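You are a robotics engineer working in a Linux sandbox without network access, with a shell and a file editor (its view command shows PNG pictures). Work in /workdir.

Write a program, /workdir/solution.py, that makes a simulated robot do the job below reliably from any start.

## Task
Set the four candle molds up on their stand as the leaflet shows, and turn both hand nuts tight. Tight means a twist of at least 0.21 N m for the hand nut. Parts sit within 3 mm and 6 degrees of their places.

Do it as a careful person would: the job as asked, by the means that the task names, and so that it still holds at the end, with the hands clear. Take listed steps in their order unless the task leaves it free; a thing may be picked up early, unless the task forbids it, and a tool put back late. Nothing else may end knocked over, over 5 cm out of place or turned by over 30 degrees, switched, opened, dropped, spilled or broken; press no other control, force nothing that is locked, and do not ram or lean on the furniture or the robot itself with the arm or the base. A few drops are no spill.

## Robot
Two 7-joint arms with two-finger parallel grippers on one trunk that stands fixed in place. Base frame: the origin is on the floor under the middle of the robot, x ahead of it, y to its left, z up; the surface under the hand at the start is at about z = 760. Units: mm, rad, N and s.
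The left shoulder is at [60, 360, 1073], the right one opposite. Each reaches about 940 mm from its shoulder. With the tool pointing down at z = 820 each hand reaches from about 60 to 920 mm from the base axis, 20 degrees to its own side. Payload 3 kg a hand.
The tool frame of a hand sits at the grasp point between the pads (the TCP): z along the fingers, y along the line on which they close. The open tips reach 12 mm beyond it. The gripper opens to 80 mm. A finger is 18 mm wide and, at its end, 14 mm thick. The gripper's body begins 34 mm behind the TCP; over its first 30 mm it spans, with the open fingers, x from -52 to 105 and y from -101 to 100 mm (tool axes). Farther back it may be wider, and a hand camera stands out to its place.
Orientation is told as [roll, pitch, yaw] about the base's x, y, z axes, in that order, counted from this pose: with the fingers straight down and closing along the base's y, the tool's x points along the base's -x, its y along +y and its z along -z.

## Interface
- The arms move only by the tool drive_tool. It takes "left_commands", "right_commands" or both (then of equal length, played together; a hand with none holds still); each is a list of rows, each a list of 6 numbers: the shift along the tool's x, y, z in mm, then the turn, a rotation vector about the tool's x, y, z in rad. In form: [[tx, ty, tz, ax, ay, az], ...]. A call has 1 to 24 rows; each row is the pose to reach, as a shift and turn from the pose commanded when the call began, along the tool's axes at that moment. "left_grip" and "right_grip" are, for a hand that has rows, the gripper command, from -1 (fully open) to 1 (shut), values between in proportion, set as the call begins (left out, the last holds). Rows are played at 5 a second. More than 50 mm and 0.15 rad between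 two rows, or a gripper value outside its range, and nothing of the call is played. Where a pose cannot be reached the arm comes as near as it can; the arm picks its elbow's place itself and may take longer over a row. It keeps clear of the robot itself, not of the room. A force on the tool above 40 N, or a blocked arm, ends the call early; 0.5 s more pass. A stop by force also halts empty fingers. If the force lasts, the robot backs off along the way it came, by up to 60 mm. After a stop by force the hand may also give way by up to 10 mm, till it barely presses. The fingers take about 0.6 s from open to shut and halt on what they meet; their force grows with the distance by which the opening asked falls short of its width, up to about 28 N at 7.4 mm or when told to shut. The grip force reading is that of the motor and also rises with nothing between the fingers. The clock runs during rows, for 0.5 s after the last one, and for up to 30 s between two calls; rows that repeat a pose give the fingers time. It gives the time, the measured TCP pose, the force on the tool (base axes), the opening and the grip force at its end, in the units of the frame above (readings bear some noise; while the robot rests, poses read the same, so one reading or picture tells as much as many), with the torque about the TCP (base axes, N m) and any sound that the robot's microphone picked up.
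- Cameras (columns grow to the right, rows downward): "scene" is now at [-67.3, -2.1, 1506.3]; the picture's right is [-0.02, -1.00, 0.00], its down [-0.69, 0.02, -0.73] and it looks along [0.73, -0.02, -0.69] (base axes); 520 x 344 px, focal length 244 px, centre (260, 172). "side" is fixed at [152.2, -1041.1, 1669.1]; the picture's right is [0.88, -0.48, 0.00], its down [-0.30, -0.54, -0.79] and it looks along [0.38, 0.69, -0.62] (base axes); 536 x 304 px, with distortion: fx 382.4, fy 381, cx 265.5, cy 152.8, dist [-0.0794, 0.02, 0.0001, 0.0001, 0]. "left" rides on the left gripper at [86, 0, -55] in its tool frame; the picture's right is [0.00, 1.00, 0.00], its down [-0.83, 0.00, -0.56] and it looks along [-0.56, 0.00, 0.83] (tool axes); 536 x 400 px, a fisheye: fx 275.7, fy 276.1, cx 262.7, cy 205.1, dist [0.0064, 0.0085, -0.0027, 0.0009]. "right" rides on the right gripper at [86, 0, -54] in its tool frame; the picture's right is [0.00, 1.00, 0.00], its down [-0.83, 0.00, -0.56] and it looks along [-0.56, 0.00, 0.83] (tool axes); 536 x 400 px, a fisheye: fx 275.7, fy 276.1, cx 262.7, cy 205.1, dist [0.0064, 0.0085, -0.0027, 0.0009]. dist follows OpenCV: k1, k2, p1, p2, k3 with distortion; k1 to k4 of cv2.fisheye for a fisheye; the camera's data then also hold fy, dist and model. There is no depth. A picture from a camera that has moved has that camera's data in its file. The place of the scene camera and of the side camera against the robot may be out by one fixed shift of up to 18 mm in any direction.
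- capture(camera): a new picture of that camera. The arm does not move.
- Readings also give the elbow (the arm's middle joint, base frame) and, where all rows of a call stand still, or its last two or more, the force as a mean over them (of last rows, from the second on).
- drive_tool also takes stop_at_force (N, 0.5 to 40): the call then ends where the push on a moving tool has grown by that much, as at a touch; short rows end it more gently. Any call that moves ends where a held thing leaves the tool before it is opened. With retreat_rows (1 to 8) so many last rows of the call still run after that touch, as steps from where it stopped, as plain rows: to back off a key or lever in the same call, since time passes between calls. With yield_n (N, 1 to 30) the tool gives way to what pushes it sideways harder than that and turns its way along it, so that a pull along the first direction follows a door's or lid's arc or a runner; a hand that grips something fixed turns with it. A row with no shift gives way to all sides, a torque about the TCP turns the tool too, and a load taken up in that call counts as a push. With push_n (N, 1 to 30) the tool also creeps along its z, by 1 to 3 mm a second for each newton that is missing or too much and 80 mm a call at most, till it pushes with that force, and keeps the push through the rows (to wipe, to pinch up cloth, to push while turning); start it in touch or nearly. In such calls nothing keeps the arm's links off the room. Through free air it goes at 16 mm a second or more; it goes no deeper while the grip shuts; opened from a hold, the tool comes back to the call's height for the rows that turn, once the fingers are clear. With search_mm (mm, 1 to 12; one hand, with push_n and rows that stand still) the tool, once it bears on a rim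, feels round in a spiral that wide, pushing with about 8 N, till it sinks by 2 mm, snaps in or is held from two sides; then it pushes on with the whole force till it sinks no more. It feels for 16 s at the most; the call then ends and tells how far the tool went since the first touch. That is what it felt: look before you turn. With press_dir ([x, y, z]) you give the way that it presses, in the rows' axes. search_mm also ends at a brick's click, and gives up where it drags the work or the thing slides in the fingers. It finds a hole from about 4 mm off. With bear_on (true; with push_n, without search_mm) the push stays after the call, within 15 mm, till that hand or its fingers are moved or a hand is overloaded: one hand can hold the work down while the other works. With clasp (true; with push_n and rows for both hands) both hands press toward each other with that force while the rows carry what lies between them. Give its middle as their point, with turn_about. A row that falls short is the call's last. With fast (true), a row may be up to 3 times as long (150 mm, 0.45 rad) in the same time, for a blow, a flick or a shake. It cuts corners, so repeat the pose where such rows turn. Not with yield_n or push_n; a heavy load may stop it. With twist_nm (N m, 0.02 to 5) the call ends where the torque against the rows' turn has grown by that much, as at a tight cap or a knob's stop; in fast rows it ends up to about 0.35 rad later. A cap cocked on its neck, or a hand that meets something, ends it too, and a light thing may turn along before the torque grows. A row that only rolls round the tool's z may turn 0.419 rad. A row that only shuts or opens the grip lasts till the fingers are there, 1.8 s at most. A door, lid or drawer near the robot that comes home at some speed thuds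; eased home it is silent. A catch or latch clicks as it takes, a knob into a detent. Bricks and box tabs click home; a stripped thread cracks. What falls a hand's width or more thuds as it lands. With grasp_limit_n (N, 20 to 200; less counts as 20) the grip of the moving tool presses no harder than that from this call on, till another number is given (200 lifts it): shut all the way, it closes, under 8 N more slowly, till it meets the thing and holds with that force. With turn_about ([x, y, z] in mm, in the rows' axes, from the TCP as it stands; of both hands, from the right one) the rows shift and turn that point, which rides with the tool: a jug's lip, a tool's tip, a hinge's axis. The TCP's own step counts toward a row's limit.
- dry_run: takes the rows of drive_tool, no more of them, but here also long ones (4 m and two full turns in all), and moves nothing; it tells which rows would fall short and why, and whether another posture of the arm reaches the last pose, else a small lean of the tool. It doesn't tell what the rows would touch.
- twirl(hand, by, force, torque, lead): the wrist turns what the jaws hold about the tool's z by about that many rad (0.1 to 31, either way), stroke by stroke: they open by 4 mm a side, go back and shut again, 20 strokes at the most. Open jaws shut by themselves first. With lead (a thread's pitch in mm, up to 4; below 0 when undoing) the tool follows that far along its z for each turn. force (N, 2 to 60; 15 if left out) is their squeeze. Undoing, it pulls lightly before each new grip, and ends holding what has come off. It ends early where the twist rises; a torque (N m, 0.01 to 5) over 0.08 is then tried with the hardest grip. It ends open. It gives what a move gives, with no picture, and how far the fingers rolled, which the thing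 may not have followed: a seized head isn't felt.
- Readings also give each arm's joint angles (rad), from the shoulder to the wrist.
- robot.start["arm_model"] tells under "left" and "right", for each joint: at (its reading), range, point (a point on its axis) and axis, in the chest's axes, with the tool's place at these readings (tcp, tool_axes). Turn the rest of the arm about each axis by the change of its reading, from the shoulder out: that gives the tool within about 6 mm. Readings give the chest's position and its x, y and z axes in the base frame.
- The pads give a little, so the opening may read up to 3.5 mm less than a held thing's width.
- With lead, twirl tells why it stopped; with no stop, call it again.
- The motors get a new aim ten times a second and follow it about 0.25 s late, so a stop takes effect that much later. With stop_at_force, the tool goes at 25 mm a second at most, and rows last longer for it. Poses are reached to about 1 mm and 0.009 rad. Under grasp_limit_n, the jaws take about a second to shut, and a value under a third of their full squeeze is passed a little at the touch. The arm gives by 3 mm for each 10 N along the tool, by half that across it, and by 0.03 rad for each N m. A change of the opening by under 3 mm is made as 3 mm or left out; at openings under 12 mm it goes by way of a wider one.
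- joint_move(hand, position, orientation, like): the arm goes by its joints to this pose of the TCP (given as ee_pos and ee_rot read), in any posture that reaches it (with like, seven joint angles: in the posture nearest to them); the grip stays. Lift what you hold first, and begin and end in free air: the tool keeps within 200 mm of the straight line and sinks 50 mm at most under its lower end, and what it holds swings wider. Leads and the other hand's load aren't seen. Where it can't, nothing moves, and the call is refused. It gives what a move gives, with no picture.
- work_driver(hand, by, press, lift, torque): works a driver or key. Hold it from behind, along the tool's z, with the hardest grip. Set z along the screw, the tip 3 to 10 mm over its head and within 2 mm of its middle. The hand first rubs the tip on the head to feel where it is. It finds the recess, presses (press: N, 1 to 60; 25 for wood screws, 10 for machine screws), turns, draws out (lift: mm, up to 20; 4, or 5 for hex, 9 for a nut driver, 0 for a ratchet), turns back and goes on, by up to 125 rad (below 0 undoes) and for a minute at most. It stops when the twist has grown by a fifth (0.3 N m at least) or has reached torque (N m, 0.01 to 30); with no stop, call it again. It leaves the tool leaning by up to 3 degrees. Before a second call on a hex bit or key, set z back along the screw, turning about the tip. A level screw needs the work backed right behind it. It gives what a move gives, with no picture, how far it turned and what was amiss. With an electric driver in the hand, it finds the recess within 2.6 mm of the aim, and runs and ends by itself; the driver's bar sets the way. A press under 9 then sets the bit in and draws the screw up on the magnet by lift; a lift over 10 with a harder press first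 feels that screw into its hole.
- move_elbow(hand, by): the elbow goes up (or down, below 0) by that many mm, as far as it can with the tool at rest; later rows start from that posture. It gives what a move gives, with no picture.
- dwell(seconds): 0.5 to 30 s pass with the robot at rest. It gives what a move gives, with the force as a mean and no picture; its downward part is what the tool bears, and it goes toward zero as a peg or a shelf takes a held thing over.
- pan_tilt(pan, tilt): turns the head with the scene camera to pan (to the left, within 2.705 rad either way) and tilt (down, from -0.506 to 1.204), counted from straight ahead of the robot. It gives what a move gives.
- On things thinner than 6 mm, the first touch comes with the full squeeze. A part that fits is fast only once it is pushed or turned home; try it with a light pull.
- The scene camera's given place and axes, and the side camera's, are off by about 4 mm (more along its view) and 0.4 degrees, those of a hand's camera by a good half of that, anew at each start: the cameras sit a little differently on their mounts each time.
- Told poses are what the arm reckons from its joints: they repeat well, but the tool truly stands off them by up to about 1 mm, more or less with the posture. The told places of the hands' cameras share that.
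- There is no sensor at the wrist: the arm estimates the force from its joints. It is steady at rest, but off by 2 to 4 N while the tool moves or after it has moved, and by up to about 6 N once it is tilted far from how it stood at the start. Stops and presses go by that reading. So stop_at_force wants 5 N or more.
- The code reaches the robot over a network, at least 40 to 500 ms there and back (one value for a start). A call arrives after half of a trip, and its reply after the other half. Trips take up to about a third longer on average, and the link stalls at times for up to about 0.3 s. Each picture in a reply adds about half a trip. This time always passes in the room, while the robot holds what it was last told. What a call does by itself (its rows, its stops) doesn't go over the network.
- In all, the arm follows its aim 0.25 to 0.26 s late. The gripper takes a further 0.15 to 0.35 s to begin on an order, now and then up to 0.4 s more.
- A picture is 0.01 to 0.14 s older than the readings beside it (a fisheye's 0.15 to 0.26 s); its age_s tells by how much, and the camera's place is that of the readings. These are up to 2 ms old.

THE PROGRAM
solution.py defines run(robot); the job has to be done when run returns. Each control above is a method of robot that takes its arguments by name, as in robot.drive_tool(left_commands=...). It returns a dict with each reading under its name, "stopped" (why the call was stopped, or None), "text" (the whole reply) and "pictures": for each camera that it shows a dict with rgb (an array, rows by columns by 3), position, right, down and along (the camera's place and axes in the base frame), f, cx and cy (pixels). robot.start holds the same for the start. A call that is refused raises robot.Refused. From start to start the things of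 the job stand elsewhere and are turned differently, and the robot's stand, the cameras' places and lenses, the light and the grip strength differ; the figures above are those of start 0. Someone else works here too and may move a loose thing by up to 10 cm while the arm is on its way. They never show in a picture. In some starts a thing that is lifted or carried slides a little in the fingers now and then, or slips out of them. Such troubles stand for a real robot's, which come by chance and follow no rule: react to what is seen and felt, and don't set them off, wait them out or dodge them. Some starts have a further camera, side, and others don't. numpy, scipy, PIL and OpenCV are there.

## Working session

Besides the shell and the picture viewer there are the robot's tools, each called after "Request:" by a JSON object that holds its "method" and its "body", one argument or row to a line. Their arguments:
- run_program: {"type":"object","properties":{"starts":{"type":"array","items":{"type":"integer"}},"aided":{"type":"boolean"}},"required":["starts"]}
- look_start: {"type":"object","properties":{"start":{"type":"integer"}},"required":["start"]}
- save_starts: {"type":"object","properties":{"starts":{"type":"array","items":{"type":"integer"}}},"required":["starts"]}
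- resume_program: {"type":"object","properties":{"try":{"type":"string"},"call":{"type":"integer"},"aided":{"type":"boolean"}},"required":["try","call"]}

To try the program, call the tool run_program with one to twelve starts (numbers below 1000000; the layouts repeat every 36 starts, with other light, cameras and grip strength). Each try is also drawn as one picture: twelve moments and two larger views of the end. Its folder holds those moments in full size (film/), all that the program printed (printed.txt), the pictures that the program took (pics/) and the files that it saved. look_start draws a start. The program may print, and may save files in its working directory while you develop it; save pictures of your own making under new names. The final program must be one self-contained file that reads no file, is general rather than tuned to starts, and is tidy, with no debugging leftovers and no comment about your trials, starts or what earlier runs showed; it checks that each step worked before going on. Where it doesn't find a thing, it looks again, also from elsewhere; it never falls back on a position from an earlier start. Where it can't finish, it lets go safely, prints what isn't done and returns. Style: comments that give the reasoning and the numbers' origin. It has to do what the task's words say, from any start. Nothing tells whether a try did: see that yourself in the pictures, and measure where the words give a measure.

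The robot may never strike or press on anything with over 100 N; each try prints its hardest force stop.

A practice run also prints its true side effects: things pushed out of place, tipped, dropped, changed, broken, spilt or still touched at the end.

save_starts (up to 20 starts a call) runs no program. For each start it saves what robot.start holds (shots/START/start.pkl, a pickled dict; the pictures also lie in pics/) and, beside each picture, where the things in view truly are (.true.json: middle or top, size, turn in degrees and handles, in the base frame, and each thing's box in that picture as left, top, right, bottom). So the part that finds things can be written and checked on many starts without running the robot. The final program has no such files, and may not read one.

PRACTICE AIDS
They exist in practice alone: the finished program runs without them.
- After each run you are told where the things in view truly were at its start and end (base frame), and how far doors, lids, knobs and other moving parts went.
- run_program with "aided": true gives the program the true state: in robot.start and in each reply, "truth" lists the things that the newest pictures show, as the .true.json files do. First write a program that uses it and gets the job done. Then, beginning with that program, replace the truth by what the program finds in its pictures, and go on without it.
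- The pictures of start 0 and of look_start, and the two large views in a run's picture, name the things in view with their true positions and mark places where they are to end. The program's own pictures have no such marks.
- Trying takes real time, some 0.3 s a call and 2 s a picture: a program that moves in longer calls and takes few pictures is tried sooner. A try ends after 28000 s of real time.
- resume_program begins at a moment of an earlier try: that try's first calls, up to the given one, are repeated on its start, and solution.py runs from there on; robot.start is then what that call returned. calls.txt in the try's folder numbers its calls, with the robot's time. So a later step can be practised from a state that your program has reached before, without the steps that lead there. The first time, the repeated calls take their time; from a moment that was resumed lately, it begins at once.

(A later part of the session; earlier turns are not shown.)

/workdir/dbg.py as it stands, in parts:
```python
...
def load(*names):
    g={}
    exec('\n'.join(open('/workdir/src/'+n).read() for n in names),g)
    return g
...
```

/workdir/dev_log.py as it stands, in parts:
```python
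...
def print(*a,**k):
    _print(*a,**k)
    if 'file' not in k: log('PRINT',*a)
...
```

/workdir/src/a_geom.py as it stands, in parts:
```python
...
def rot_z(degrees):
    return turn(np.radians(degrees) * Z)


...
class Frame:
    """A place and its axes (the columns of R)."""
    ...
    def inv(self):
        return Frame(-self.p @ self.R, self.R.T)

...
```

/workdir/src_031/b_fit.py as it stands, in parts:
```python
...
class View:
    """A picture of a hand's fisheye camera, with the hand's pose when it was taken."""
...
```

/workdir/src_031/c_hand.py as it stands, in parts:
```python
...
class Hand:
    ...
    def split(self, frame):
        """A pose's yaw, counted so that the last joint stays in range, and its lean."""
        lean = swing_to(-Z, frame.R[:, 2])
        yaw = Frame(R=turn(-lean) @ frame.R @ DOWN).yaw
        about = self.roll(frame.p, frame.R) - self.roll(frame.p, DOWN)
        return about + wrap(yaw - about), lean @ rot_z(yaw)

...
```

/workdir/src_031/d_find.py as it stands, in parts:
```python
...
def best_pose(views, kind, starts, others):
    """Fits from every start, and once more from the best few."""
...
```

Request:
{"method": "run_program", "body": {
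  "starts": [216,221,226,231,233,238,241,243,245,248,250,251]
}}

```text
start 216: the program ran to its end; ended at 1284 s after 497 calls; force stops 0; side effects: none; picture: runs/031_start216/film.png
truly, at the start (base frame, mm): mold plug middle [741.0, 36.0, 784.0], turned -178.0 degrees; wick pin middle [860.0, -373.0, 837.0], turned -90.0 degrees; mold tube middle [853.0, 77.0, 812.0], turned 93.0 degrees; mold plug middle [878.0, 184.0, 784.0], turned 102.0 degrees; wick pin middle [858.0, -428.0, 837.0], turned -90.0 degrees; mold tube middle [738.0, 135.0, 812.0], turned -97.0 degrees; mold plug middle [683.0, 43.0, 784.0], turned -7.0 degrees; wick pin middle [812.0, -373.0, 837.0], turned -90.0 degrees; mold tube middle [795.0, 55.0, 812.0], turned -90.0 degrees; mold plug middle [632.0, 195.0, 784.0], turned 77.0 degrees; wick pin middle [811.0, -428.0, 837.0], turned -90.0 degrees; mold tube middle [719.0, 194.0, 812.0], turned 86.0 degrees; clamp bar middle [670.0, -160.0, 789.0], turned -90.0 degrees; hand nut middle [615.0, -369.0, 780.0], turned -125.0 degrees; hand nut middle [689.0, -523.0, 780.0], turned 98.0 degrees; teal t-shirt middle [691.0, 489.0, 791.0], its own corners (two of the hem, then the upper outer ends) [[659.0, 478.0, 769.0], [685.0, 471.0, 761.0], [749.0, 403.0, 761.0], [664.0, 589.0, 762.0]], the middle of its top edge [735.0, 506.0, 762.0], 21% lying open
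truly, at the end (base frame, mm): mold plug middle [828.0, -169.0, 804.0], turned 88.0 degrees; wick pin middle [811.0, 20.0, 857.0], turned -99.0 degrees; mold tube middle [828.0, -169.0, 846.0], turned -20.0 degrees; mold plug middle [811.0, 22.0, 804.0], turned 100.0 degrees; wick pin middle [817.0, -42.0, 857.0], turned -32.0 degrees; mold tube middle [817.0, -40.0, 846.0], turned -132.0 degrees; mold plug middle [822.0, -105.0, 804.0], turned 18.0 degrees; wick pin middle [829.0, -169.0, 857.0], turned -86.0 degrees; mold tube middle [811.0, 22.0, 846.0], turned -96.0 degrees; mold plug middle [816.0, -41.0, 804.0], turned -19.0 degrees; wick pin middle [821.0, -107.0, 857.0], turned -126.0 degrees; mold tube middle [822.0, -105.0, 846.0], turned 1.0 degrees; clamp bar middle [818.0, -72.0, 891.0], turned 95.0 degrees; hand nut middle [805.0, 66.0, 904.0], turned 167.0 degrees; hand nut middle [831.0, -213.0, 904.0], turned 102.0 degrees; teal t-shirt middle [691.0, 489.0, 791.0], its own corners (two of the hem, then the upper outer ends) [[659.0, 478.0, 769.0], [685.0, 471.0, 761.0], [749.0, 403.0, 761.0], [664.0, 589.0, 762.0]], the middle of its top edge [735.0, 506.0, 762.0], 21% lying open
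Trying again: the stand is not where it was seen
Looking again: no plug was found that a hand can take to the stand
Done.

start 221: the program ran to its end; ended at 1264 s after 420 calls; force stops 0; side effects: none; picture: runs/031_start221/film.png
truly, at the start (base frame, mm): mold plug middle [708.0, 72.0, 784.0], turned 178.0 degrees; wick pin middle [860.0, -373.0, 837.0], turned -90.0 degrees; mold tube middle [865.0, 55.0, 812.0], turned -90.0 degrees; mold plug middle [800.0, 115.0, 784.0], turned 90.0 degrees; wick pin middle [858.0, -428.0, 837.0], turned -90.0 degrees; mold tube middle [862.0, 194.0, 812.0], turned -174.0 degrees; mold plug middle [620.0, 38.0, 784.0], turned 34.0 degrees; wick pin middle [812.0, -373.0, 837.0], turned -90.0 degrees; mold tube middle [702.0, 147.0, 812.0], turned 120.0 degrees; mold plug middle [566.0, 180.0, 781.0], turned 74.0 degrees; wick pin middle [811.0, -428.0, 837.0], turned -90.0 degrees; mold tube middle [803.0, 190.0, 812.0], turned -145.0 degrees; clamp bar middle [670.0, -160.0, 789.0], turned -90.0 degrees; hand nut middle [740.0, -385.0, 780.0], turned -90.0 degrees; hand nut middle [650.0, -509.0, 780.0], turned -86.0 degrees; teal t-shirt middle [691.0, 489.0, 791.0], its own corners (two of the hem, then the upper outer ends) [[659.0, 478.0, 769.0], [685.0, 472.0, 761.0], [749.0, 403.0, 761.0], [664.0, 589.0, 762.0]], the middle of its top edge [734.0, 506.0, 762.0], 21% lying open
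truly, at the end (base frame, mm): mold plug middle [798.0, -128.0, 804.0], turned 178.0 degrees; wick pin middle [797.0, -65.0, 857.0], turned -87.0 degrees; mold tube middle [798.0, -63.0, 846.0], turned 9.0 degrees; mold plug middle [797.0, -63.0, 804.0], turned 129.0 degrees; wick pin middle [798.0, -125.0, 857.0], turned -104.0 degrees; mold tube middle [798.0, -191.0, 846.0], turned -104.0 degrees; mold plug middle [798.0, -191.0, 804.0], turned 15.0 degrees; wick pin middle [798.0, -193.0, 857.0], turned -80.0 degrees; mold tube middle [796.0, -255.0, 846.0], turned -149.0 degrees; mold plug middle [797.0, -255.0, 804.0], turned -139.0 degrees; wick pin middle [797.0, -253.0, 857.0], turned -61.0 degrees; mold tube middle [797.0, -128.0, 846.0], turned -135.0 degrees; clamp bar middle [797.0, -160.0, 891.0], turned -90.0 degrees; hand nut middle [798.0, -299.0, 904.0], turned -62.0 degrees; hand nut middle [797.0, -19.0, 904.0], turned 21.0 degrees; teal t-shirt middle [691.0, 489.0, 791.0], its own corners (two of the hem, then the upper outer ends) [[659.0, 478.0, 769.0], [685.0, 472.0, 761.0], [749.0, 403.0, 761.0], [664.0, 589.0, 762.0]], the middle of its top edge [734.0, 506.0, 762.0], 21% lying open
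truly, parts that move: top right desk drawer slides from 0 (shut) to 297 (open) mm: 0 at the start, 0 to 0 on the way, 0 at the end
Done.

start 226: the program ran to its end; ended at 1056 s after 370 calls; force stops 0; side effects: none; picture: runs/031_start226/film.png
truly, at the start (base frame, mm): mold plug middle [718.0, 19.0, 784.0], turned -102.0 degrees; wick pin middle [860.0, -423.0, 837.0], turned -90.0 degrees; mold tube middle [693.0, 144.0, 812.0], turned -58.0 degrees; mold plug middle [720.0, 80.0, 784.0], turned -90.0 degrees; wick pin middle [858.0, -478.0, 837.0], turned -90.0 degrees; mold tube middle [779.0, 64.0, 812.0], turned -70.0 degrees; mold plug middle [581.0, 32.0, 784.0], turned -120.0 degrees; wick pin middle [812.0, -423.0, 837.0], turned -90.0 degrees; mold tube middle [784.0, -10.0, 812.0], turned -139.0 degrees; mold plug middle [650.0, 9.0, 784.0], turned -19.0 degrees; wick pin middle [811.0, -478.0, 837.0], turned -90.0 degrees; mold tube middle [826.0, 149.0, 812.0], turned 51.0 degrees; clamp bar middle [670.0, -210.0, 789.0], turned -90.0 degrees; hand nut middle [588.0, -416.0, 780.0], turned -100.0 degrees; hand nut middle [669.0, -561.0, 780.0], turned -41.0 degrees; teal t-shirt middle [691.0, 439.0, 791.0], its own corners (two of the hem, then the upper outer ends) [[659.0, 428.0, 769.0], [685.0, 421.0, 761.0], [749.0, 353.0, 761.0], [664.0, 539.0, 762.0]], the middle of its top edge [735.0, 456.0, 762.0], 21% lying open
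truly, at the end (base frame, mm): mold plug middle [799.0, -306.0, 804.0], turned 104.0 degrees; wick pin middle [798.0, -117.0, 857.0], turned -109.0 degrees; mold tube middle [799.0, -307.0, 846.0], turned -159.0 degrees; mold plug middle [799.0, -115.0, 804.0], turned 60.0 degrees; wick pin middle [799.0, -304.0, 857.0], turned -168.0 degrees; mold tube middle [800.0, -179.0, 846.0], turned -118.0 degrees; mold plug middle [799.0, -178.0, 804.0], turned -179.0 degrees; wick pin middle [799.0, -181.0, 857.0], turned -69.0 degrees; mold tube middle [800.0, -242.0, 846.0], turned -41.0 degrees; mold plug middle [799.0, -242.0, 804.0], turned -9.0 degrees; wick pin middle [800.0, -240.0, 857.0], turned -69.0 degrees; mold tube middle [799.0, -114.0, 846.0], turned -89.0 degrees; clamp bar middle [798.0, -210.0, 891.0], turned -90.0 degrees; hand nut middle [798.0, -71.0, 904.0], turned -88.0 degrees; hand nut middle [798.0, -351.0, 904.0], turned -31.0 degrees; teal t-shirt middle [691.0, 439.0, 791.0], its own corners (two of the hem, then the upper outer ends) [[659.0, 428.0, 769.0], [685.0, 421.0, 761.0], [749.0, 353.0, 761.0], [664.0, 539.0, 762.0]], the middle of its top edge [735.0, 456.0, 762.0], 21% lying open
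truly, parts that move: top right desk drawer slides from 0 (shut) to 297 (open) mm: 0 at the start, 0 to 0 on the way, 0 at the end
Done.

start 231: the program ran to its end; ended at 1163 s after 457 calls; force stops 0; side effects: none; picture: runs/031_start231/film.png
truly, at the start (base frame, mm): mold plug middle [720.0, 55.0, 784.0], turned -90.0 degrees; wick pin middle [860.0, -373.0, 837.0], turned -90.0 degrees; mold tube middle [853.0, 45.0, 812.0], turned 8.0 degrees; mold plug middle [829.0, 201.0, 784.0], turned -83.0 degrees; wick pin middle [858.0, -428.0, 837.0], turned -90.0 degrees; mold tube middle [865.0, 130.0, 812.0], turned -90.0 degrees; mold plug middle [638.0, 124.0, 784.0], turned -119.0 degrees; wick pin middle [812.0, -373.0, 837.0], turned -90.0 degrees; mold tube middle [730.0, 146.0, 812.0], turned -110.0 degrees; mold plug middle [578.0, 179.0, 784.0], turned 91.0 degrees; wick pin middle [811.0, -428.0, 837.0], turned -90.0 degrees; mold tube middle [796.0, 103.0, 812.0], turned -12.0 degrees; clamp bar middle [670.0, -160.0, 789.0], turned -90.0 degrees; hand nut middle [597.0, -317.0, 780.0], turned -38.0 degrees; hand nut middle [697.0, -486.0, 780.0], turned -5.0 degrees; blue project board middle [740.0, -160.0, 780.0], turned -90.0 degrees
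truly, at the end (base frame, mm): mold plug middle [798.0, -128.0, 804.0], turned -107.0 degrees; wick pin middle [798.0, -66.0, 857.0], turned -88.0 degrees; mold tube middle [799.0, -192.0, 846.0], turned -24.0 degrees; mold plug middle [797.0, -64.0, 804.0], turned 7.0 degrees; wick pin middle [798.0, -130.0, 857.0], turned -113.0 degrees; mold tube middle [798.0, -63.0, 846.0], turned 10.0 degrees; mold plug middle [799.0, -191.0, 804.0], turned -107.0 degrees; wick pin middle [800.0, -191.0, 857.0], turned -75.0 degrees; mold tube middle [799.0, -256.0, 846.0], turned -38.0 degrees; mold plug middle [800.0, -256.0, 804.0], turned -108.0 degrees; wick pin middle [800.0, -256.0, 857.0], turned -60.0 degrees; mold tube middle [799.0, -128.0, 846.0], turned -10.0 degrees; clamp bar middle [798.0, -161.0, 891.0], turned -89.0 degrees; hand nut middle [799.0, -300.0, 904.0], turned -22.0 degrees; hand nut middle [796.0, -20.0, 904.0], turned 133.0 degrees; teal t-shirt middle [691.0, 489.0, 791.0], its own corners (two of the hem, then the upper outer ends) [[659.0, 478.0, 769.0], [685.0, 471.0, 761.0], [749.0, 403.0, 761.0], [664.0, 589.0, 762.0]], the middle of its top edge [735.0, 506.0, 762.0], 21% lying open
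Looking again: the tube is not in the fingers (opening 0.0)
Done.

start 233: the program ran to its end; ended at 1478 s after 581 calls; force stops 0; side effects: none; picture: runs/031_start233/film.png
truly, at the start (base frame, mm): mold plug middle [774.0, 164.0, 784.0], turned -64.0 degrees; wick pin middle [860.0, -273.0, 837.0], turned -90.0 degrees; mold tube middle [865.0, 155.0, 812.0], turned -90.0 degrees; mold plug middle [704.0, 223.0, 784.0], turned 98.0 degrees; wick pin middle [858.0, -328.0, 837.0], turned -90.0 degrees; mold tube middle [869.0, 217.0, 812.0], turned 48.0 degrees; mold plug middle [847.0, 316.0, 780.0], turned 137.0 degrees; wick pin middle [812.0, -273.0, 837.0], turned -90.0 degrees; mold tube middle [775.0, 297.0, 812.0], turned 54.0 degrees; mold plug middle [661.0, 160.0, 784.0], turned -61.0 degrees; wick pin middle [811.0, -328.0, 837.0], turned -90.0 degrees; mold tube middle [694.0, 290.0, 812.0], turned 66.0 degrees; clamp bar middle [670.0, -60.0, 789.0], turned -90.0 degrees; hand nut middle [610.0, -110.0, 780.0], turned -103.0 degrees; hand nut middle [685.0, -435.0, 774.0], turned 60.0 degrees
truly, at the end (base frame, mm): mold plug middle [797.0, -29.0, 804.0], turned -56.0 degrees; wick pin middle [799.0, 32.0, 857.0], turned -20.0 degrees; mold tube middle [798.0, -94.0, 846.0], turned -121.0 degrees; mold plug middle [798.0, 33.0, 804.0], turned 29.0 degrees; wick pin middle [797.0, -31.0, 857.0], turned -56.0 degrees; mold tube middle [796.0, -157.0, 846.0], turned 114.0 degrees; mold plug middle [797.0, -94.0, 804.0], turned 37.0 degrees; wick pin middle [797.0, -156.0, 857.0], turned -70.0 degrees; mold tube middle [799.0, 33.0, 846.0], turned -3.0 degrees; mold plug middle [797.0, -158.0, 804.0],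 turned -162.0 degrees; wick pin middle [797.0, -96.0, 857.0], turned -106.0 degrees; mold tube middle [797.0, -29.0, 846.0], turned -2.0 degrees; clamp bar middle [797.0, -61.0, 891.0], turned -91.0 degrees; hand nut middle [796.0, -202.0, 904.0], turned 70.0 degrees; hand nut middle [798.0, 78.0, 905.0], turned 10.0 degrees; teal t-shirt middle [691.0, 589.0, 791.0], its own corners (two of the hem, then the upper outer ends) [[659.0, 578.0, 769.0], [685.0, 571.0, 761.0], [749.0, 503.0, 761.0], [664.0, 689.0, 762.0]], the middle of its top edge [735.0, 606.0, 762.0], 21% lying open
truly, parts that move: top right desk drawer slides from 0 (shut) to 297 (open) mm: 0 at the start, 0 to 0 on the way, 0 at the end
Looking again: the left arm did not get to its goal: stopped in row 4 (left hand): the held thing left the tool; the commanded pose is now the measured one
Looking again: the left arm did not get to its goal: stopped in row 4 (left hand): the held thing left the tool; the commanded pose is now the measured one
Looking again: a nut is not where it was seen
Done.

start 238: the program ran to its end; ended at 1113 s after 392 calls; force stops 0; side effects: none; picture: runs/031_start238/film.png
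truly, at the start (base frame, mm): mold plug middle [753.0, 41.0, 784.0], turned 94.0 degrees; wick pin middle [860.0, -373.0, 837.0], turned -90.0 degrees; mold tube middle [747.0, 192.0, 812.0], turned 127.0 degrees; mold plug middle [719.0, 113.0, 784.0], turned 0.0 degrees; wick pin middle [858.0, -428.0, 837.0], turned -90.0 degrees; mold tube middle [818.0, 136.0, 812.0], turned -2.0 degrees; mold plug middle [595.0, 67.0, 784.0], turned -72.0 degrees; wick pin middle [812.0, -373.0, 837.0], turned -90.0 degrees; mold tube middle [846.0, 201.0, 812.0], turned 26.0 degrees; mold plug middle [601.0, -111.0, 784.0], turned -71.0 degrees; wick pin middle [811.0, -428.0, 837.0], turned -90.0 degrees; mold tube middle [860.0, 66.0, 812.0], turned 99.0 degrees; clamp bar middle [670.0, -160.0, 789.0], turned -90.0 degrees; hand nut middle [583.0, -329.0, 780.0], turned 140.0 degrees; hand nut middle [643.0, -517.0, 780.0], turned -109.0 degrees; blue project board middle [740.0, -160.0, 780.0], turned -90.0 degrees
truly, at the end (base frame, mm): mold plug middle [794.0, -63.0, 804.0], turned 176.0 degrees; wick pin middle [793.0, -65.0, 857.0], turned -103.0 degrees; mold tube middle [795.0, -127.0, 846.0], turned 28.0 degrees; mold plug middle [798.0, -255.0, 804.0], turned -78.0 degrees; wick pin middle [795.0, -129.0, 857.0], turned -97.0 degrees; mold tube middle [796.0, -191.0, 846.0], turned -21.0 degrees; mold plug middle [796.0, -192.0, 804.0], turned -91.0 degrees; wick pin middle [794.0, -193.0, 857.0], turned -72.0 degrees; mold tube middle [798.0, -255.0, 846.0], turned -113.0 degrees; mold plug middle [795.0, -127.0, 804.0], turned -18.0 degrees; wick pin middle [799.0, -253.0, 857.0], turned -60.0 degrees; mold tube middle [794.0, -62.0, 846.0], turned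 -140.0 degrees; clamp bar middle [794.0, -159.0, 891.0], turned -89.0 degrees; hand nut middle [798.0, -299.0, 904.0], turned 131.0 degrees; hand nut middle [791.0, -19.0, 905.0], turned 101.0 degrees; teal t-shirt middle [691.0, 489.0, 791.0], its own corners (two of the hem, then the upper outer ends) [[659.0, 478.0, 769.0], [685.0, 471.0, 761.0], [749.0, 403.0, 761.0], [664.0, 589.0, 762.0]], the middle of its top edge [735.0, 506.0, 762.0], 21% lying open
truly, parts that move: top right desk drawer slides from 0 (shut) to 297 (open) mm: 0 at the start, 0 to 0 on the way, 0 at the end
Done.

start 241: the program ran to its end; ended at 1362 s after 496 calls; force stops 0; side effects: none; picture: runs/031_start241/film.png
truly, at the start (base frame, mm): mold plug middle [720.0, 155.0, 784.0], turned -90.0 degrees; wick pin middle [860.0, -273.0, 837.0], turned -90.0 degrees; mold tube middle [877.0, 218.0, 812.0], turned 79.0 degrees; mold plug middle [720.0, 230.0, 784.0], turned -90.0 degrees; wick pin middle [858.0, -328.0, 837.0], turned -90.0 degrees; mold tube middle [783.0, 194.0, 812.0], turned -24.0 degrees; mold plug middle [650.0, 193.0, 784.0], turned -105.0 degrees; wick pin middle [812.0, -273.0, 837.0], turned -90.0 degrees; mold tube middle [707.0, 303.0, 812.0], turned 67.0 degrees; mold plug middle [565.0, 230.0, 780.0], turned 172.0 degrees; wick pin middle [811.0, -328.0, 837.0], turned -90.0 degrees; mold tube middle [800.0, 266.0, 812.0], turned -175.0 degrees; clamp bar middle [670.0, -60.0, 789.0], turned -90.0 degrees; hand nut middle [733.0, -255.0, 780.0], turned -47.0 degrees; hand nut middle [703.0, -383.0, 780.0], turned 72.0 degrees; teal t-shirt middle [691.0, 589.0, 791.0], its own corners (two of the hem, then the upper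 outer ends) [[659.0, 578.0, 769.0], [685.0, 571.0, 761.0], [749.0, 503.0, 761.0], [664.0, 689.0, 762.0]], the middle of its top edge [735.0, 606.0, 762.0], 21% lying open
truly, at the end (base frame, mm): mold plug middle [799.0, -91.0, 804.0], turned -149.0 degrees; wick pin middle [797.0, 34.0, 857.0], turned -43.0 degrees; mold tube middle [801.0, -156.0, 846.0], turned -65.0 degrees; mold plug middle [800.0, -156.0, 804.0], turned 179.0 degrees; wick pin middle [799.0, -89.0, 857.0], turned -83.0 degrees; mold tube middle [799.0, 36.0, 846.0], turned 177.0 degrees; mold plug middle [799.0, 36.0, 804.0], turned -125.0 degrees; wick pin middle [802.0, -154.0, 857.0], turned -72.0 degrees; mold tube middle [800.0, -92.0, 846.0], turned 47.0 degrees; mold plug middle [799.0, -29.0, 804.0], turned 3.0 degrees; wick pin middle [797.0, -28.0, 857.0], turned -5.0 degrees; mold tube middle [800.0, -29.0, 846.0], turned 95.0 degrees; clamp bar middle [798.0, -59.0, 891.0], turned -90.0 degrees; hand nut middle [798.0, 80.0, 904.0], turned -83.0 degrees; hand nut middle [799.0, -200.0, 904.0], turned 82.0 degrees; teal t-shirt middle [691.0, 589.0, 791.0], its own corners (two of the hem, then the upper outer ends) [[659.0, 578.0, 769.0], [685.0, 571.0, 761.0], [749.0, 503.0, 761.0], [664.0, 689.0, 762.0]], the middle of its top edge [735.0, 606.0, 762.0], 21% lying open
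Looking again: the right arm did not get to its goal: stopped in row 5 (right hand): the held thing left the tool; the commanded pose is now the measured one
Looking again: the tube is not in the fingers (opening 0.0)
Done.

start 243: the program ran to its end; ended at 1235 s after 428 calls; force stops 0; side effects: none; picture: runs/031_start243/film.png
truly, at the start (base frame, mm): mold plug middle [725.0, 73.0, 784.0], turned 179.0 degrees; wick pin middle [860.0, -373.0, 837.0], turned -90.0 degrees; mold tube middle [814.0, 111.0, 812.0], turned -171.0 degrees; mold plug middle [877.0, 204.0, 784.0], turned -69.0 degrees; wick pin middle [858.0, -428.0, 837.0], turned -90.0 degrees; mold tube middle [852.0, 46.0, 812.0], turned 147.0 degrees; mold plug middle [576.0, 54.0, 784.0], turned 88.0 degrees; wick pin middle [812.0, -373.0, 837.0], turned -90.0 degrees; mold tube middle [795.0, 55.0, 812.0], turned -90.0 degrees; mold plug middle [626.0, 176.0, 784.0], turned -2.0 degrees; wick pin middle [811.0, -428.0, 837.0], turned -90.0 degrees; mold tube middle [772.0, 186.0, 812.0], turned 92.0 degrees; clamp bar middle [670.0, -160.0, 789.0], turned -90.0 degrees; hand nut middle [646.0, -360.0, 780.0], turned -167.0 degrees; hand nut middle [667.0, -514.0, 780.0], turned 22.0 degrees; teal t-shirt middle [691.0, 489.0, 791.0], its own corners (two of the hem, then the upper outer ends) [[659.0, 478.0, 769.0], [685.0, 471.0, 761.0], [749.0, 403.0, 761.0], [664.0, 589.0, 762.0]], the middle of its top edge [735.0, 506.0, 762.0], 21% lying open
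truly, at the end (base frame, mm): mold plug middle [799.0, -256.0, 804.0], turned 101.0 degrees; wick pin middle [796.0, -66.0, 857.0], turned -91.0 degrees; mold tube middle [800.0, -256.0, 846.0], turned 91.0 degrees; mold plug middle [796.0, -64.0, 804.0], turned -7.0 degrees; wick pin middle [798.0, -130.0, 857.0], turned -98.0 degrees; mold tube middle [796.0, -64.0, 846.0], turned 178.0 degrees; mold plug middle [799.0, -192.0, 804.0], turned 74.0 degrees; wick pin middle [800.0, -190.0, 857.0], turned -70.0 degrees; mold tube middle [799.0, -192.0, 846.0], turned -69.0 degrees; mold plug middle [798.0, -128.0, 804.0], turned -92.0 degrees; wick pin middle [800.0, -254.0, 857.0], turned -77.0 degrees; mold tube middle [799.0, -128.0, 846.0], turned 91.0 degrees; clamp bar middle [797.0, -159.0, 891.0], turned -89.0 degrees; hand nut middle [800.0, -300.0, 904.0], turned -162.0 degrees; hand nut middle [795.0, -20.0, 904.0], turned -162.0 degrees; teal t-shirt middle [691.0, 489.0, 791.0], its own corners (two of the hem, then the upper outer ends) [[659.0, 478.0, 769.0], [685.0, 471.0, 761.0], [749.0, 403.0, 761.0], [664.0, 589.0, 762.0]], the middle of its top edge [735.0, 506.0, 762.0], 21% lying open
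truly, parts that move: top right desk drawer slides from 0 (shut) to 297 (open) mm: 0 at the start, 0 to 0 on the way, 0 at the end
Looking again: the bar is not seen in its place
Done.

start 245: the program ran to its end; ended at 1111 s after 416 calls; force stops 0; side effects: none; picture: runs/031_start245/film.png
truly, at the start (base frame, mm): mold plug middle [743.0, 213.0, 781.0], turned 10.0 degrees; wick pin middle [860.0, -373.0, 837.0], turned -90.0 degrees; mold tube middle [865.0, 55.0, 812.0], turned -90.0 degrees; mold plug middle [720.0, 130.0, 784.0], turned -90.0 degrees; wick pin middle [858.0, -428.0, 837.0], turned -90.0 degrees; mold tube middle [839.0, 185.0, 812.0], turned -72.0 degrees; mold plug middle [578.0, 85.0, 784.0], turned -172.0 degrees; wick pin middle [812.0, -373.0, 837.0], turned -90.0 degrees; mold tube middle [782.0, 41.0, 812.0], turned -177.0 degrees; mold plug middle [642.0, 189.0, 784.0], turned 161.0 degrees; wick pin middle [811.0, -428.0, 837.0], turned -90.0 degrees; mold tube middle [795.0, 130.0, 812.0], turned -90.0 degrees; clamp bar middle [670.0, -160.0, 789.0], turned -90.0 degrees; hand nut middle [708.0, -399.0, 780.0], turned 125.0 degrees; hand nut middle [666.0, -502.0, 780.0], turned -33.0 degrees; teal t-shirt middle [691.0, 489.0, 791.0], its own corners (two of the hem, then the upper outer ends) [[659.0, 478.0, 769.0], [685.0, 471.0, 761.0], [749.0, 403.0, 761.0], [664.0, 589.0, 762.0]], the middle of its top edge [735.0, 506.0, 762.0], 21% lying open
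truly, at the end (base frame, mm): mold plug middle [794.0, -63.0, 804.0], turned -65.0 degrees; wick pin middle [796.0, -63.0, 857.0], turned -87.0 degrees; mold tube middle [794.0, -63.0, 846.0], turned 10.0 degrees; mold plug middle [799.0, -255.0, 804.0], turned -129.0 degrees; wick pin middle [798.0, -124.0, 857.0], turned -98.0 degrees; mold tube middle [798.0, -255.0, 846.0], turned 138.0 degrees; mold plug middle [798.0, -190.0, 804.0], turned 163.0 degrees; wick pin middle [800.0, -189.0, 857.0], turned -71.0 degrees; mold tube middle [798.0, -191.0, 846.0], turned 145.0 degrees; mold plug middle [797.0, -126.0, 804.0], turned 52.0 degrees; wick pin middle [800.0, -253.0, 857.0], turned -57.0 degrees; mold tube middle [797.0, -126.0, 846.0], turned -118.0 degrees; clamp bar middle [795.0, -159.0, 891.0], turned -89.0 degrees; hand nut middle [800.0, -299.0, 904.0], turned 119.0 degrees; hand nut middle [793.0, -19.0, 904.0], turned 124.0 degrees; teal t-shirt middle [691.0, 489.0, 791.0], its own corners (two of the hem, then the upper outer ends) [[659.0, 478.0, 769.0], [685.0, 471.0, 761.0], [749.0, 403.0, 761.0], [664.0, 589.0, 762.0]], the middle of its top edge [735.0, 506.0, 762.0], 21% lying open
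Done.

start 248: the program ran to its end; ended at 1242 s after 490 calls; force stops 0; side effects: none; picture: runs/031_start248/film.png
truly, at the start (base frame, mm): mold plug middle [720.0, 105.0, 784.0], turned -90.0 degrees; wick pin middle [860.0, -323.0, 837.0], turned -90.0 degrees; mold tube middle [824.0, 99.0, 812.0], turned 71.0 degrees; mold plug middle [703.0, 168.0, 784.0], turned 116.0 degrees; wick pin middle [858.0, -378.0, 837.0], turned -90.0 degrees; mold tube middle [865.0, 180.0, 812.0], turned -90.0 degrees; mold plug middle [581.0, 150.0, 784.0], turned 50.0 degrees; wick pin middle [812.0, -323.0, 837.0], turned -90.0 degrees; mold tube middle [878.0, 245.0, 812.0], turned -6.0 degrees; mold plug middle [601.0, -39.0, 784.0], turned -64.0 degrees; wick pin middle [811.0, -378.0, 837.0], turned -90.0 degrees; mold tube middle [786.0, 225.0, 812.0], turned -46.0 degrees; clamp bar middle [670.0, -110.0, 789.0], turned -90.0 degrees; hand nut middle [600.0, -325.0, 780.0], turned 97.0 degrees; hand nut middle [705.0, -486.0, 773.0], turned -147.0 degrees
truly, at the end (base frame, mm): mold plug middle [801.0, -78.0, 804.0], turned -128.0 degrees; wick pin middle [803.0, -17.0, 857.0], turned -52.0 degrees; mold tube middle [802.0, -15.0, 846.0], turned -14.0 degrees; mold plug middle [801.0, -14.0, 804.0], turned 134.0 degrees; wick pin middle [800.0, -76.0, 857.0], turned -62.0 degrees; mold tube middle [801.0, -142.0, 846.0], turned -129.0 degrees; mold plug middle [801.0, -143.0, 804.0], turned 15.0 degrees; wick pin middle [801.0, -141.0, 857.0], turned -72.0 degrees; mold tube middle [800.0, -206.0, 846.0], turned -95.0 degrees; mold plug middle [801.0, -206.0, 804.0], turned -15.0 degrees; wick pin middle [800.0, -204.0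, 857.0], turned -56.0 degrees; mold tube middle [802.0, -79.0, 846.0], turned -106.0 degrees; clamp bar middle [800.0, -109.0, 891.0], turned -91.0 degrees; hand nut middle [800.0, -250.0, 904.0], turned 98.0 degrees; hand nut middle [801.0, 30.0, 904.0], turned -153.0 degrees; teal t-shirt middle [691.0, 539.0, 791.0], its own corners (two of the hem, then the upper outer ends) [[659.0, 528.0, 769.0], [685.0, 521.0, 761.0], [749.0, 453.0, 761.0], [664.0, 639.0, 762.0]], the middle of its top edge [735.0, 556.0, 762.0], 21% lying open
Trying again: the tube does not go into its place
Done.

start 250: the program ran to its end; ended at 1579 s after 518 calls; force stops 0; side effects: none; picture: runs/031_start250/film.png
truly, at the start (base frame, mm): mold plug middle [715.0, 193.0, 784.0], turned 175.0 degrees; wick pin middle [860.0, -323.0, 837.0], turned -90.0 degrees; mold tube middle [750.0, 248.0, 812.0], turned 179.0 degrees; mold plug middle [865.0, 163.0, 784.0], turned -53.0 degrees; wick pin middle [858.0, -378.0, 837.0], turned -90.0 degrees; mold tube middle [789.0, 112.0, 812.0], turned -137.0 degrees; mold plug middle [597.0, 112.0, 784.0], turned 135.0 degrees; wick pin middle [812.0, -323.0, 837.0], turned -90.0 degrees; mold tube middle [824.0, 243.0, 812.0], turned 62.0 degrees; mold plug middle [619.0, 249.0, 784.0], turned -93.0 degrees; wick pin middle [811.0, -378.0, 837.0], turned -90.0 degrees; mold tube middle [795.0, 180.0, 812.0], turned -90.0 degrees; clamp bar middle [670.0, -110.0, 789.0], turned -90.0 degrees; hand nut middle [764.0, -326.0, 780.0], turned 105.0 degrees; hand nut middle [688.0, -484.0, 775.0], turned -149.0 degrees; blue project board middle [740.0, -110.0, 780.0], turned -90.0 degrees
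truly, at the end (base frame, mm): mold plug middle [798.0, -78.0, 804.0], turned -111.0 degrees; wick pin middle [800.0, -16.0, 857.0], turned -55.0 degrees; mold tube middle [799.0, -14.0, 846.0], turned -2.0 degrees; mold plug middle [799.0, -14.0, 804.0], turned -54.0 degrees; wick pin middle [797.0, -80.0, 857.0], turned -64.0 degrees; mold tube middle [798.0, -142.0, 846.0], turned -178.0 degrees; mold plug middle [798.0, -141.0, 804.0], turned 105.0 degrees; wick pin middle [796.0, -204.0, 857.0], turned -69.0 degrees; mold tube middle [798.0, -205.0, 846.0], turned 62.0 degrees; mold plug middle [798.0, -205.0, 804.0], turned -136.0 degrees; wick pin middle [798.0, -139.0, 857.0], turned -64.0 degrees; mold tube middle [798.0, -78.0, 846.0], turned -126.0 degrees; clamp bar middle [797.0, -109.0, 891.0], turned -90.0 degrees; hand nut middle [798.0, 30.0, 904.0], turned -153.0 degrees; hand nut middle [797.0, -250.0, 904.0], turned 13.0 degrees; teal t-shirt middle [691.0, 539.0, 791.0], its own corners (two of the hem, then the upper outer ends) [[659.0, 528.0, 769.0], [685.0, 521.0, 761.0], [749.0, 453.0, 761.0], [664.0, 639.0, 762.0]], the middle of its top edge [735.0, 556.0, 762.0], 21% lying open
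truly, parts that move: top right desk drawer slides from 0 (shut) to 297 (open) mm: 0 at the start, 0 to 0 on the way, 0 at the end
Looking again: a plug is not where it was seen
Looking again: the tube is not in the fingers (opening 0.0)
Done.

start 251: the program ran to its end; ended at 1118 s after 409 calls; force stops 0; side effects: none; picture: runs/031_start251/film.png
truly, at the start (base frame, mm): mold plug middle [738.0, 6.0, 784.0], turned -78.0 degrees; wick pin middle [860.0, -423.0, 837.0], turned -90.0 degrees; mold tube middle [745.0, 195.0, 778.0], turned 179.0 degrees; mold plug middle [780.0, 76.0, 784.0], turned -165.0 degrees; wick pin middle [858.0, -478.0, 837.0], turned -90.0 degrees; mold tube middle [874.0, 28.0, 812.0], turned 45.0 degrees; mold plug middle [578.0, -57.0, 784.0], turned -153.0 degrees; wick pin middle [812.0, -423.0, 837.0], turned -90.0 degrees; mold tube middle [869.0, 86.0, 812.0], turned -7.0 degrees; mold plug middle [567.0, 73.0, 781.0], turned -128.0 degrees; wick pin middle [811.0, -478.0, 837.0], turned -90.0 degrees; mold tube middle [811.0, 137.0, 812.0], turned 176.0 degrees; clamp bar middle [670.0, -210.0, 789.0], turned -90.0 degrees; hand nut middle [637.0, -449.0, 780.0], turned 39.0 degrees; hand nut middle [661.0, -552.0, 780.0], turned -151.0 degrees; blue project board middle [740.0, -210.0, 780.0], turned -90.0 degrees
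truly, at the end (base frame, mm): mold plug middle [797.0, -242.0, 804.0], turned 173.0 degrees; wick pin middle [797.0, -116.0, 857.0], turned -111.0 degrees; mold tube middle [798.0, -114.0, 846.0], turned -116.0 degrees; mold plug middle [798.0, -306.0, 804.0], turned 126.0 degrees; wick pin middle [798.0, -303.0, 857.0], turned -162.0 degrees; mold tube middle [799.0, -305.0, 846.0], turned 117.0 degrees; mold plug middle [797.0, -178.0, 804.0], turned -175.0 degrees; wick pin middle [797.0, -176.0, 857.0], turned -73.0 degrees; mold tube middle [797.0, -178.0, 846.0], turned 51.0 degrees; mold plug middle [797.0, -114.0, 804.0], turned 94.0 degrees; wick pin middle [798.0, -240.0, 857.0], turned -67.0 degrees; mold tube middle [798.0, -242.0, 846.0], turned 157.0 degrees; clamp bar middle [796.0, -209.0, 891.0], turned -89.0 degrees; hand nut middle [799.0, -350.0, 904.0], turned 92.0 degrees; hand nut middle [796.0, -70.0, 904.0], turned -156.0 degrees; teal t-shirt middle [691.0, 439.0, 791.0], its own corners (two of the hem, then the upper outer ends) [[659.0, 428.0, 769.0], [685.0, 421.0, 761.0], [749.0, 353.0, 761.0], [664.0, 539.0, 762.0]], the middle of its top edge [735.0, 456.0, 762.0], 21% lying open
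truly, parts that move: top right desk drawer slides from 0 (shut) to 297 (open) mm: 0 at the start, 0 to 0 on the way, 0 at the end
Done.
```

```bash
cd /workdir; md5sum solution.py final_031.py runs/031_start216/solution.py; ls runs/031_start216 runs/031_start216/film; sed -n 1,12p runs/031_start216/calls.txt | cut -c1-200; python3 -c "
from PIL import Image; print(Image.open('runs/031_start216/film.png').size)"
```

```text
c0b892d9d4a48e4f7c4c74d090007349  solution.py
c0b892d9d4a48e4f7c4c74d090007349  final_031.py
c0b892d9d4a48e4f7c4c74d090007349  runs/031_start216/solution.py
runs/031_start216:
calls.txt
film
film.png
pics
printed.txt
solution.py

runs/031_start216/film:
00_0s.png
01_38s.png
02_92s.png
03_146s.png
04_218s.png
05_301s.png
06_378s.png
07_530s.png
08_734s.png
09_933s.png
10_1135s.png
11_1284s.png
1 1.7 s drive_tool
2 5.3 s drive_tool
3 6.4 s drive_tool
4 10.2 s drive_tool
5 10.3 s capture
6 13.1 s drive_tool
7 14.6 s drive_tool
8 14.7 s capture
9 18.3 s drive_tool
10 18.4 s capture
11 22.0 s drive_tool
12 22.1 s capture
(1280, 1000)
```

View /workdir/runs/031_start216/film.png

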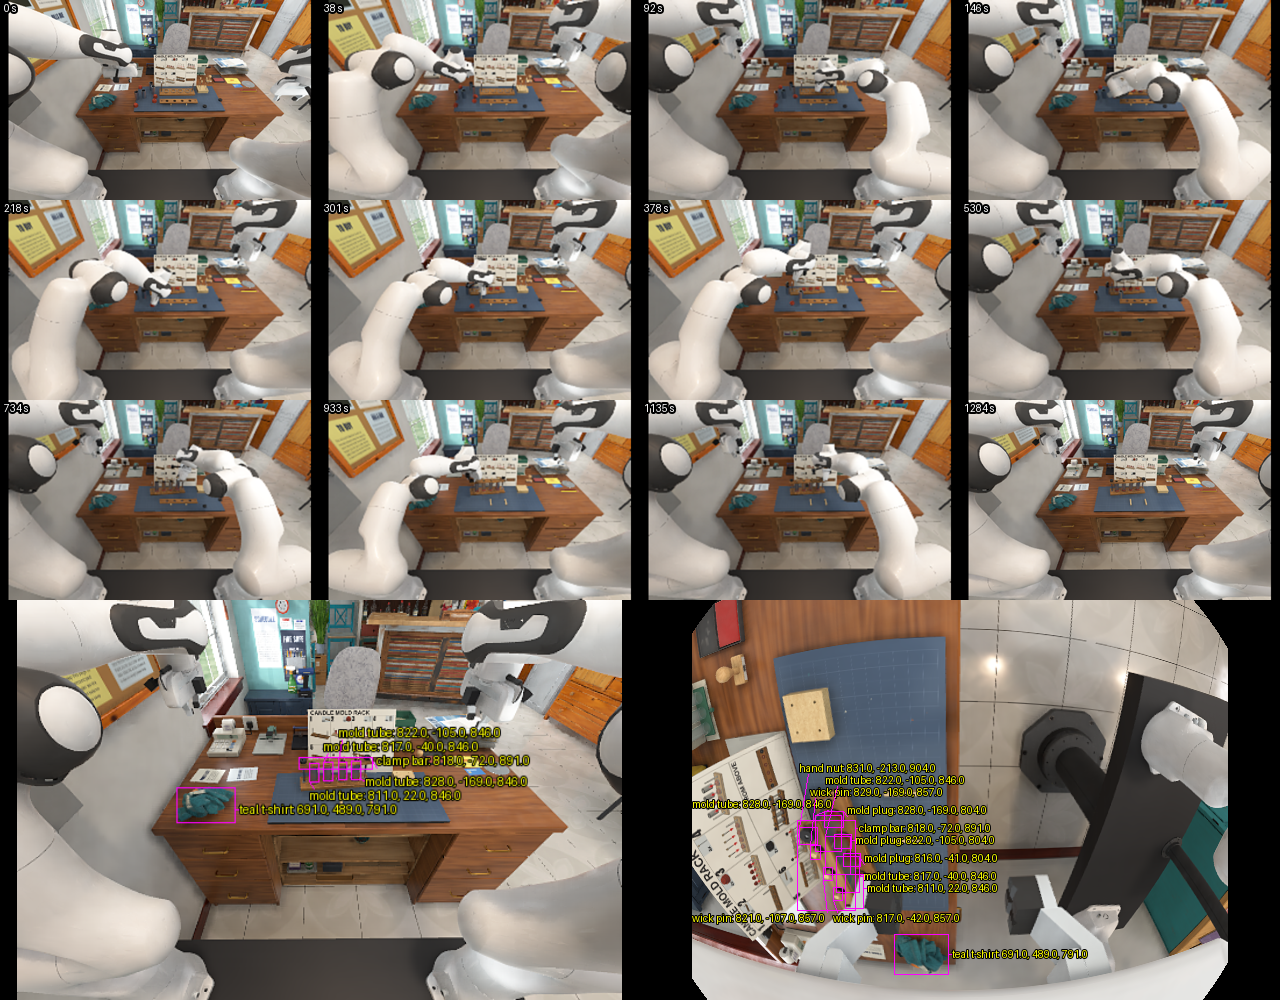

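```bash
cd /workdir && cat > t42.py <<'E'
# stand pose and camera place in each picture of a clean run
from dbg import *
import sys,glob,os,json
g=load(*sorted(os.path.basename(f) for f in glob.glob('/workdir/src/*.py'))); globals().update(g)
np.set_printoptions(precision=0,suppress=True,linewidth=200)
d='/workdir/runs/031_start216'
fs=sorted((f for f in glob.glob(d+'/pics/*.png') if not os.path.basename(f).startswith('000')),key=lambda f:int(os.path.basename(f).split('_')[0]))
mount=Frame((86,0,-55),np.array([[0,1,0],[-.83,0,-.56],[-.56,0,.83]]).T)
old,new=Frame((800,-160,772)),Frame((818,-73,772),rot_z(5.3))
for f in fs[:26]:
    p=json.load(open(f[:-4]+'.json')); p['rgb']=np.array(Image.open(f).convert('RGB'))
    v=View(p,Frame(),60,Frame()); v.tool=v.told@mount.inv()
    a,b=(best_pose([v],'stand',[s],[]) for s in (old,new))
    print(os.path.basename(f),'tcp',v.tool.p,'old %.2f/%d'%(a.score,a.count),'new %.2f/%d'%(b.score,b.count))
E
python3 t42.py; sed -n 26,62p runs/031_start216/calls.txt | tr '\n' ';'
```

```text
006_right.png tcp [ 680. -170. 1040.] old 1.00/454 new 0.14/444
010_right.png tcp [ 758. -161.  971.] old 0.99/455 new 0.22/457
013_right.png tcp [ 768. -191.  960.] old 1.00/451 new 0.15/441
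015_right.png tcp [ 788. -101.  960.] old 1.00/452 new 0.11/452
018_right.png tcp [ 779. -362.  969.] old 0.97/431 new 0.24/278
020_right.png tcp [ 687. -491.  969.] old 0.95/180 new 0.15/34
023_right.png tcp [ 799. -411.  971.] old 0.96/164 new 0.16/73
028_left.png tcp [768. 139. 970.] old 0.98/313 new 0.20/436
030_left.png tcp [678.  58. 971.] old 0.96/419 new 0.20/431
032_left.png tcp [746.   4. 971.] old 0.94/235 new 0.22/384
035_left.png tcp [730.  19. 970.] old 0.96/455 new 0.23/442
041_right.png tcp [683.  43. 951.] old 1.00/288 new 0.20/437
043_right.png tcp [684.  44. 836.] old 0.85/117 new 0.32/146
046_right.png tcp [683.  44. 800.] old 0.83/53 new 0.40/115
051_right.png tcp [ 799. -191.  965.] old 0.96/442 new 0.16/383
053_right.png tcp [ 799. -190.  834.] old 0.74/339 new 0.16/280
059_right.png tcp [ 801. -191.  859.] old 0.82/360 new 0.17/335
060_right.png tcp [ 801. -191.  859.] old 0.82/360 new 0.18/335
065_right.png tcp [631. 192. 953.] old 0.88/276 new 0.25/346
067_right.png tcp [630. 194. 836.] old 0.00/0 new 0.12/17
070_right.png tcp [630. 194. 802.] old 0.00/0 new 0.00/0
075_right.png tcp [ 799. -124.  969.] old 0.86/445 new 0.15/350
077_right.png tcp [ 799. -125.  836.] old 0.80/366 new 0.11/243
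082_right.png tcp [ 798. -126.  862.] old 0.85/391 new 0.08/266
083_right.png tcp [ 798. -126.  862.] old 0.84/391 new 0.09/264
088_right.png tcp [739.  34. 953.] old 0.80/148 new 0.17/370
26 43.3 s capture;27 47.0 s drive_tool;28 47.0 s capture;29 68.8 s drive_tool;30 72.6 s drive_tool;31 74.4 s drive_tool;32 74.5 s capture;33 76.7 s drive_tool;34 76.8 s capture;35 79.7 s drive_tool;36 79.8 s capture;37 81.5 s drive_tool;38 83.0 s drive_tool;39 86.6 s drive_tool;40 86.7 s capture;41 89.2 s drive_tool;42 89.3 s capture;43 91.2 s drive_tool;44 92.5 s drive_tool;45 94.0 s drive_tool;46 95.4 s drive_tool;47 95.5 s capture;48 95.7 s capture;49 105.2 s drive_tool;50 106.8 s drive_tool;51 107.9 s drive_tool;52 108.0 s capture;53 110.3 s drive_tool;54 110.3 s capture;55 113.2 s drive_tool;56 113.3 s capture;57 115.0 s drive_tool;58 116.3 s drive_tool;59 121.3 s drive_tool;60 121.4 s capture;61 124.0 s drive_tool;62 124.1 s capture;
```

```bash
cd /workdir && sed -i 's/fs\[:26\]/fs[24:40]/' t42.py && python3 t42.py; sed -n 86,125p runs/031_start216/calls.txt | tr '\n' ';'
```

```text
083_right.png tcp [ 798. -126.  862.] old 0.84/391 new 0.09/264
088_right.png tcp [739.  34. 953.] old 0.80/148 new 0.17/370
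091_right.png tcp [738.  35. 837.] old 0.88/113 new 0.15/282
093_right.png tcp [738.  36. 802.] old 0.95/65 new 0.11/237
101_right.png tcp [ 798. -253.  967.] old 0.14/271 new 0.51/100
103_right.png tcp [ 680. -170. 1039.] old 0.17/446 new 0.75/451
106_right.png tcp [ 828. -166.  969.] old 0.15/393 new 0.43/265
108_right.png tcp [ 828. -166.  836.] old 0.12/238 new 0.67/137
112_right.png tcp [ 828. -165.  863.] old 0.12/258 new 0.70/164
113_right.png tcp [ 828. -165.  862.] old 0.10/260 new 0.70/164
118_left.png tcp [874. 182. 952.] old 0.21/14 new 0.67/101
120_left.png tcp [877. 182. 838.] old 0.00/0 new 0.40/5
122_left.png tcp [876. 183. 803.] old 0.00/0 new 0.00/0
130_left.png tcp [635.  57. 843.] old 0.53/19 new 0.89/158
134_left.png tcp [635.  58. 950.] old 0.31/215 new 0.75/375
137_left.png tcp [635.  58. 835.] old 0.33/112 new 0.72/262
86 182.1 s drive_tool;87 182.1 s capture;88 184.0 s drive_tool;89 185.5 s drive_tool;90 186.9 s drive_tool;91 187.0 s capture;92 187.2 s capture;93 194.5 s drive_tool;94 197.4 s drive_tool;95 199.2 s drive_tool;96 199.3 s capture;97 201.5 s drive_tool;98 201.6 s capture;99 204.5 s drive_tool;100 204.6 s capture;101 206.7 s drive_tool;102 208.1 s drive_tool;103 212.9 s drive_tool;104 214.9 s drive_tool;105 216.2 s drive_tool;106 217.6 s drive_tool;107 217.7 s capture;108 226.8 s drive_tool;109 228.4 s drive_tool;110 228.4 s capture;111 230.7 s drive_tool;112 230.8 s capture;113 233.6 s drive_tool;114 233.7 s capture;115 236.1 s drive_tool;116 237.7 s drive_tool;117 243.1 s drive_tool;118 245.0 s drive_tool;119 246.6 s drive_tool;120 247.9 s drive_tool;121 248.0 s capture;122 255.5 s drive_tool;123 256.6 s drive_tool;124 256.7 s capture;125 259.0 s drive_tool;
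```

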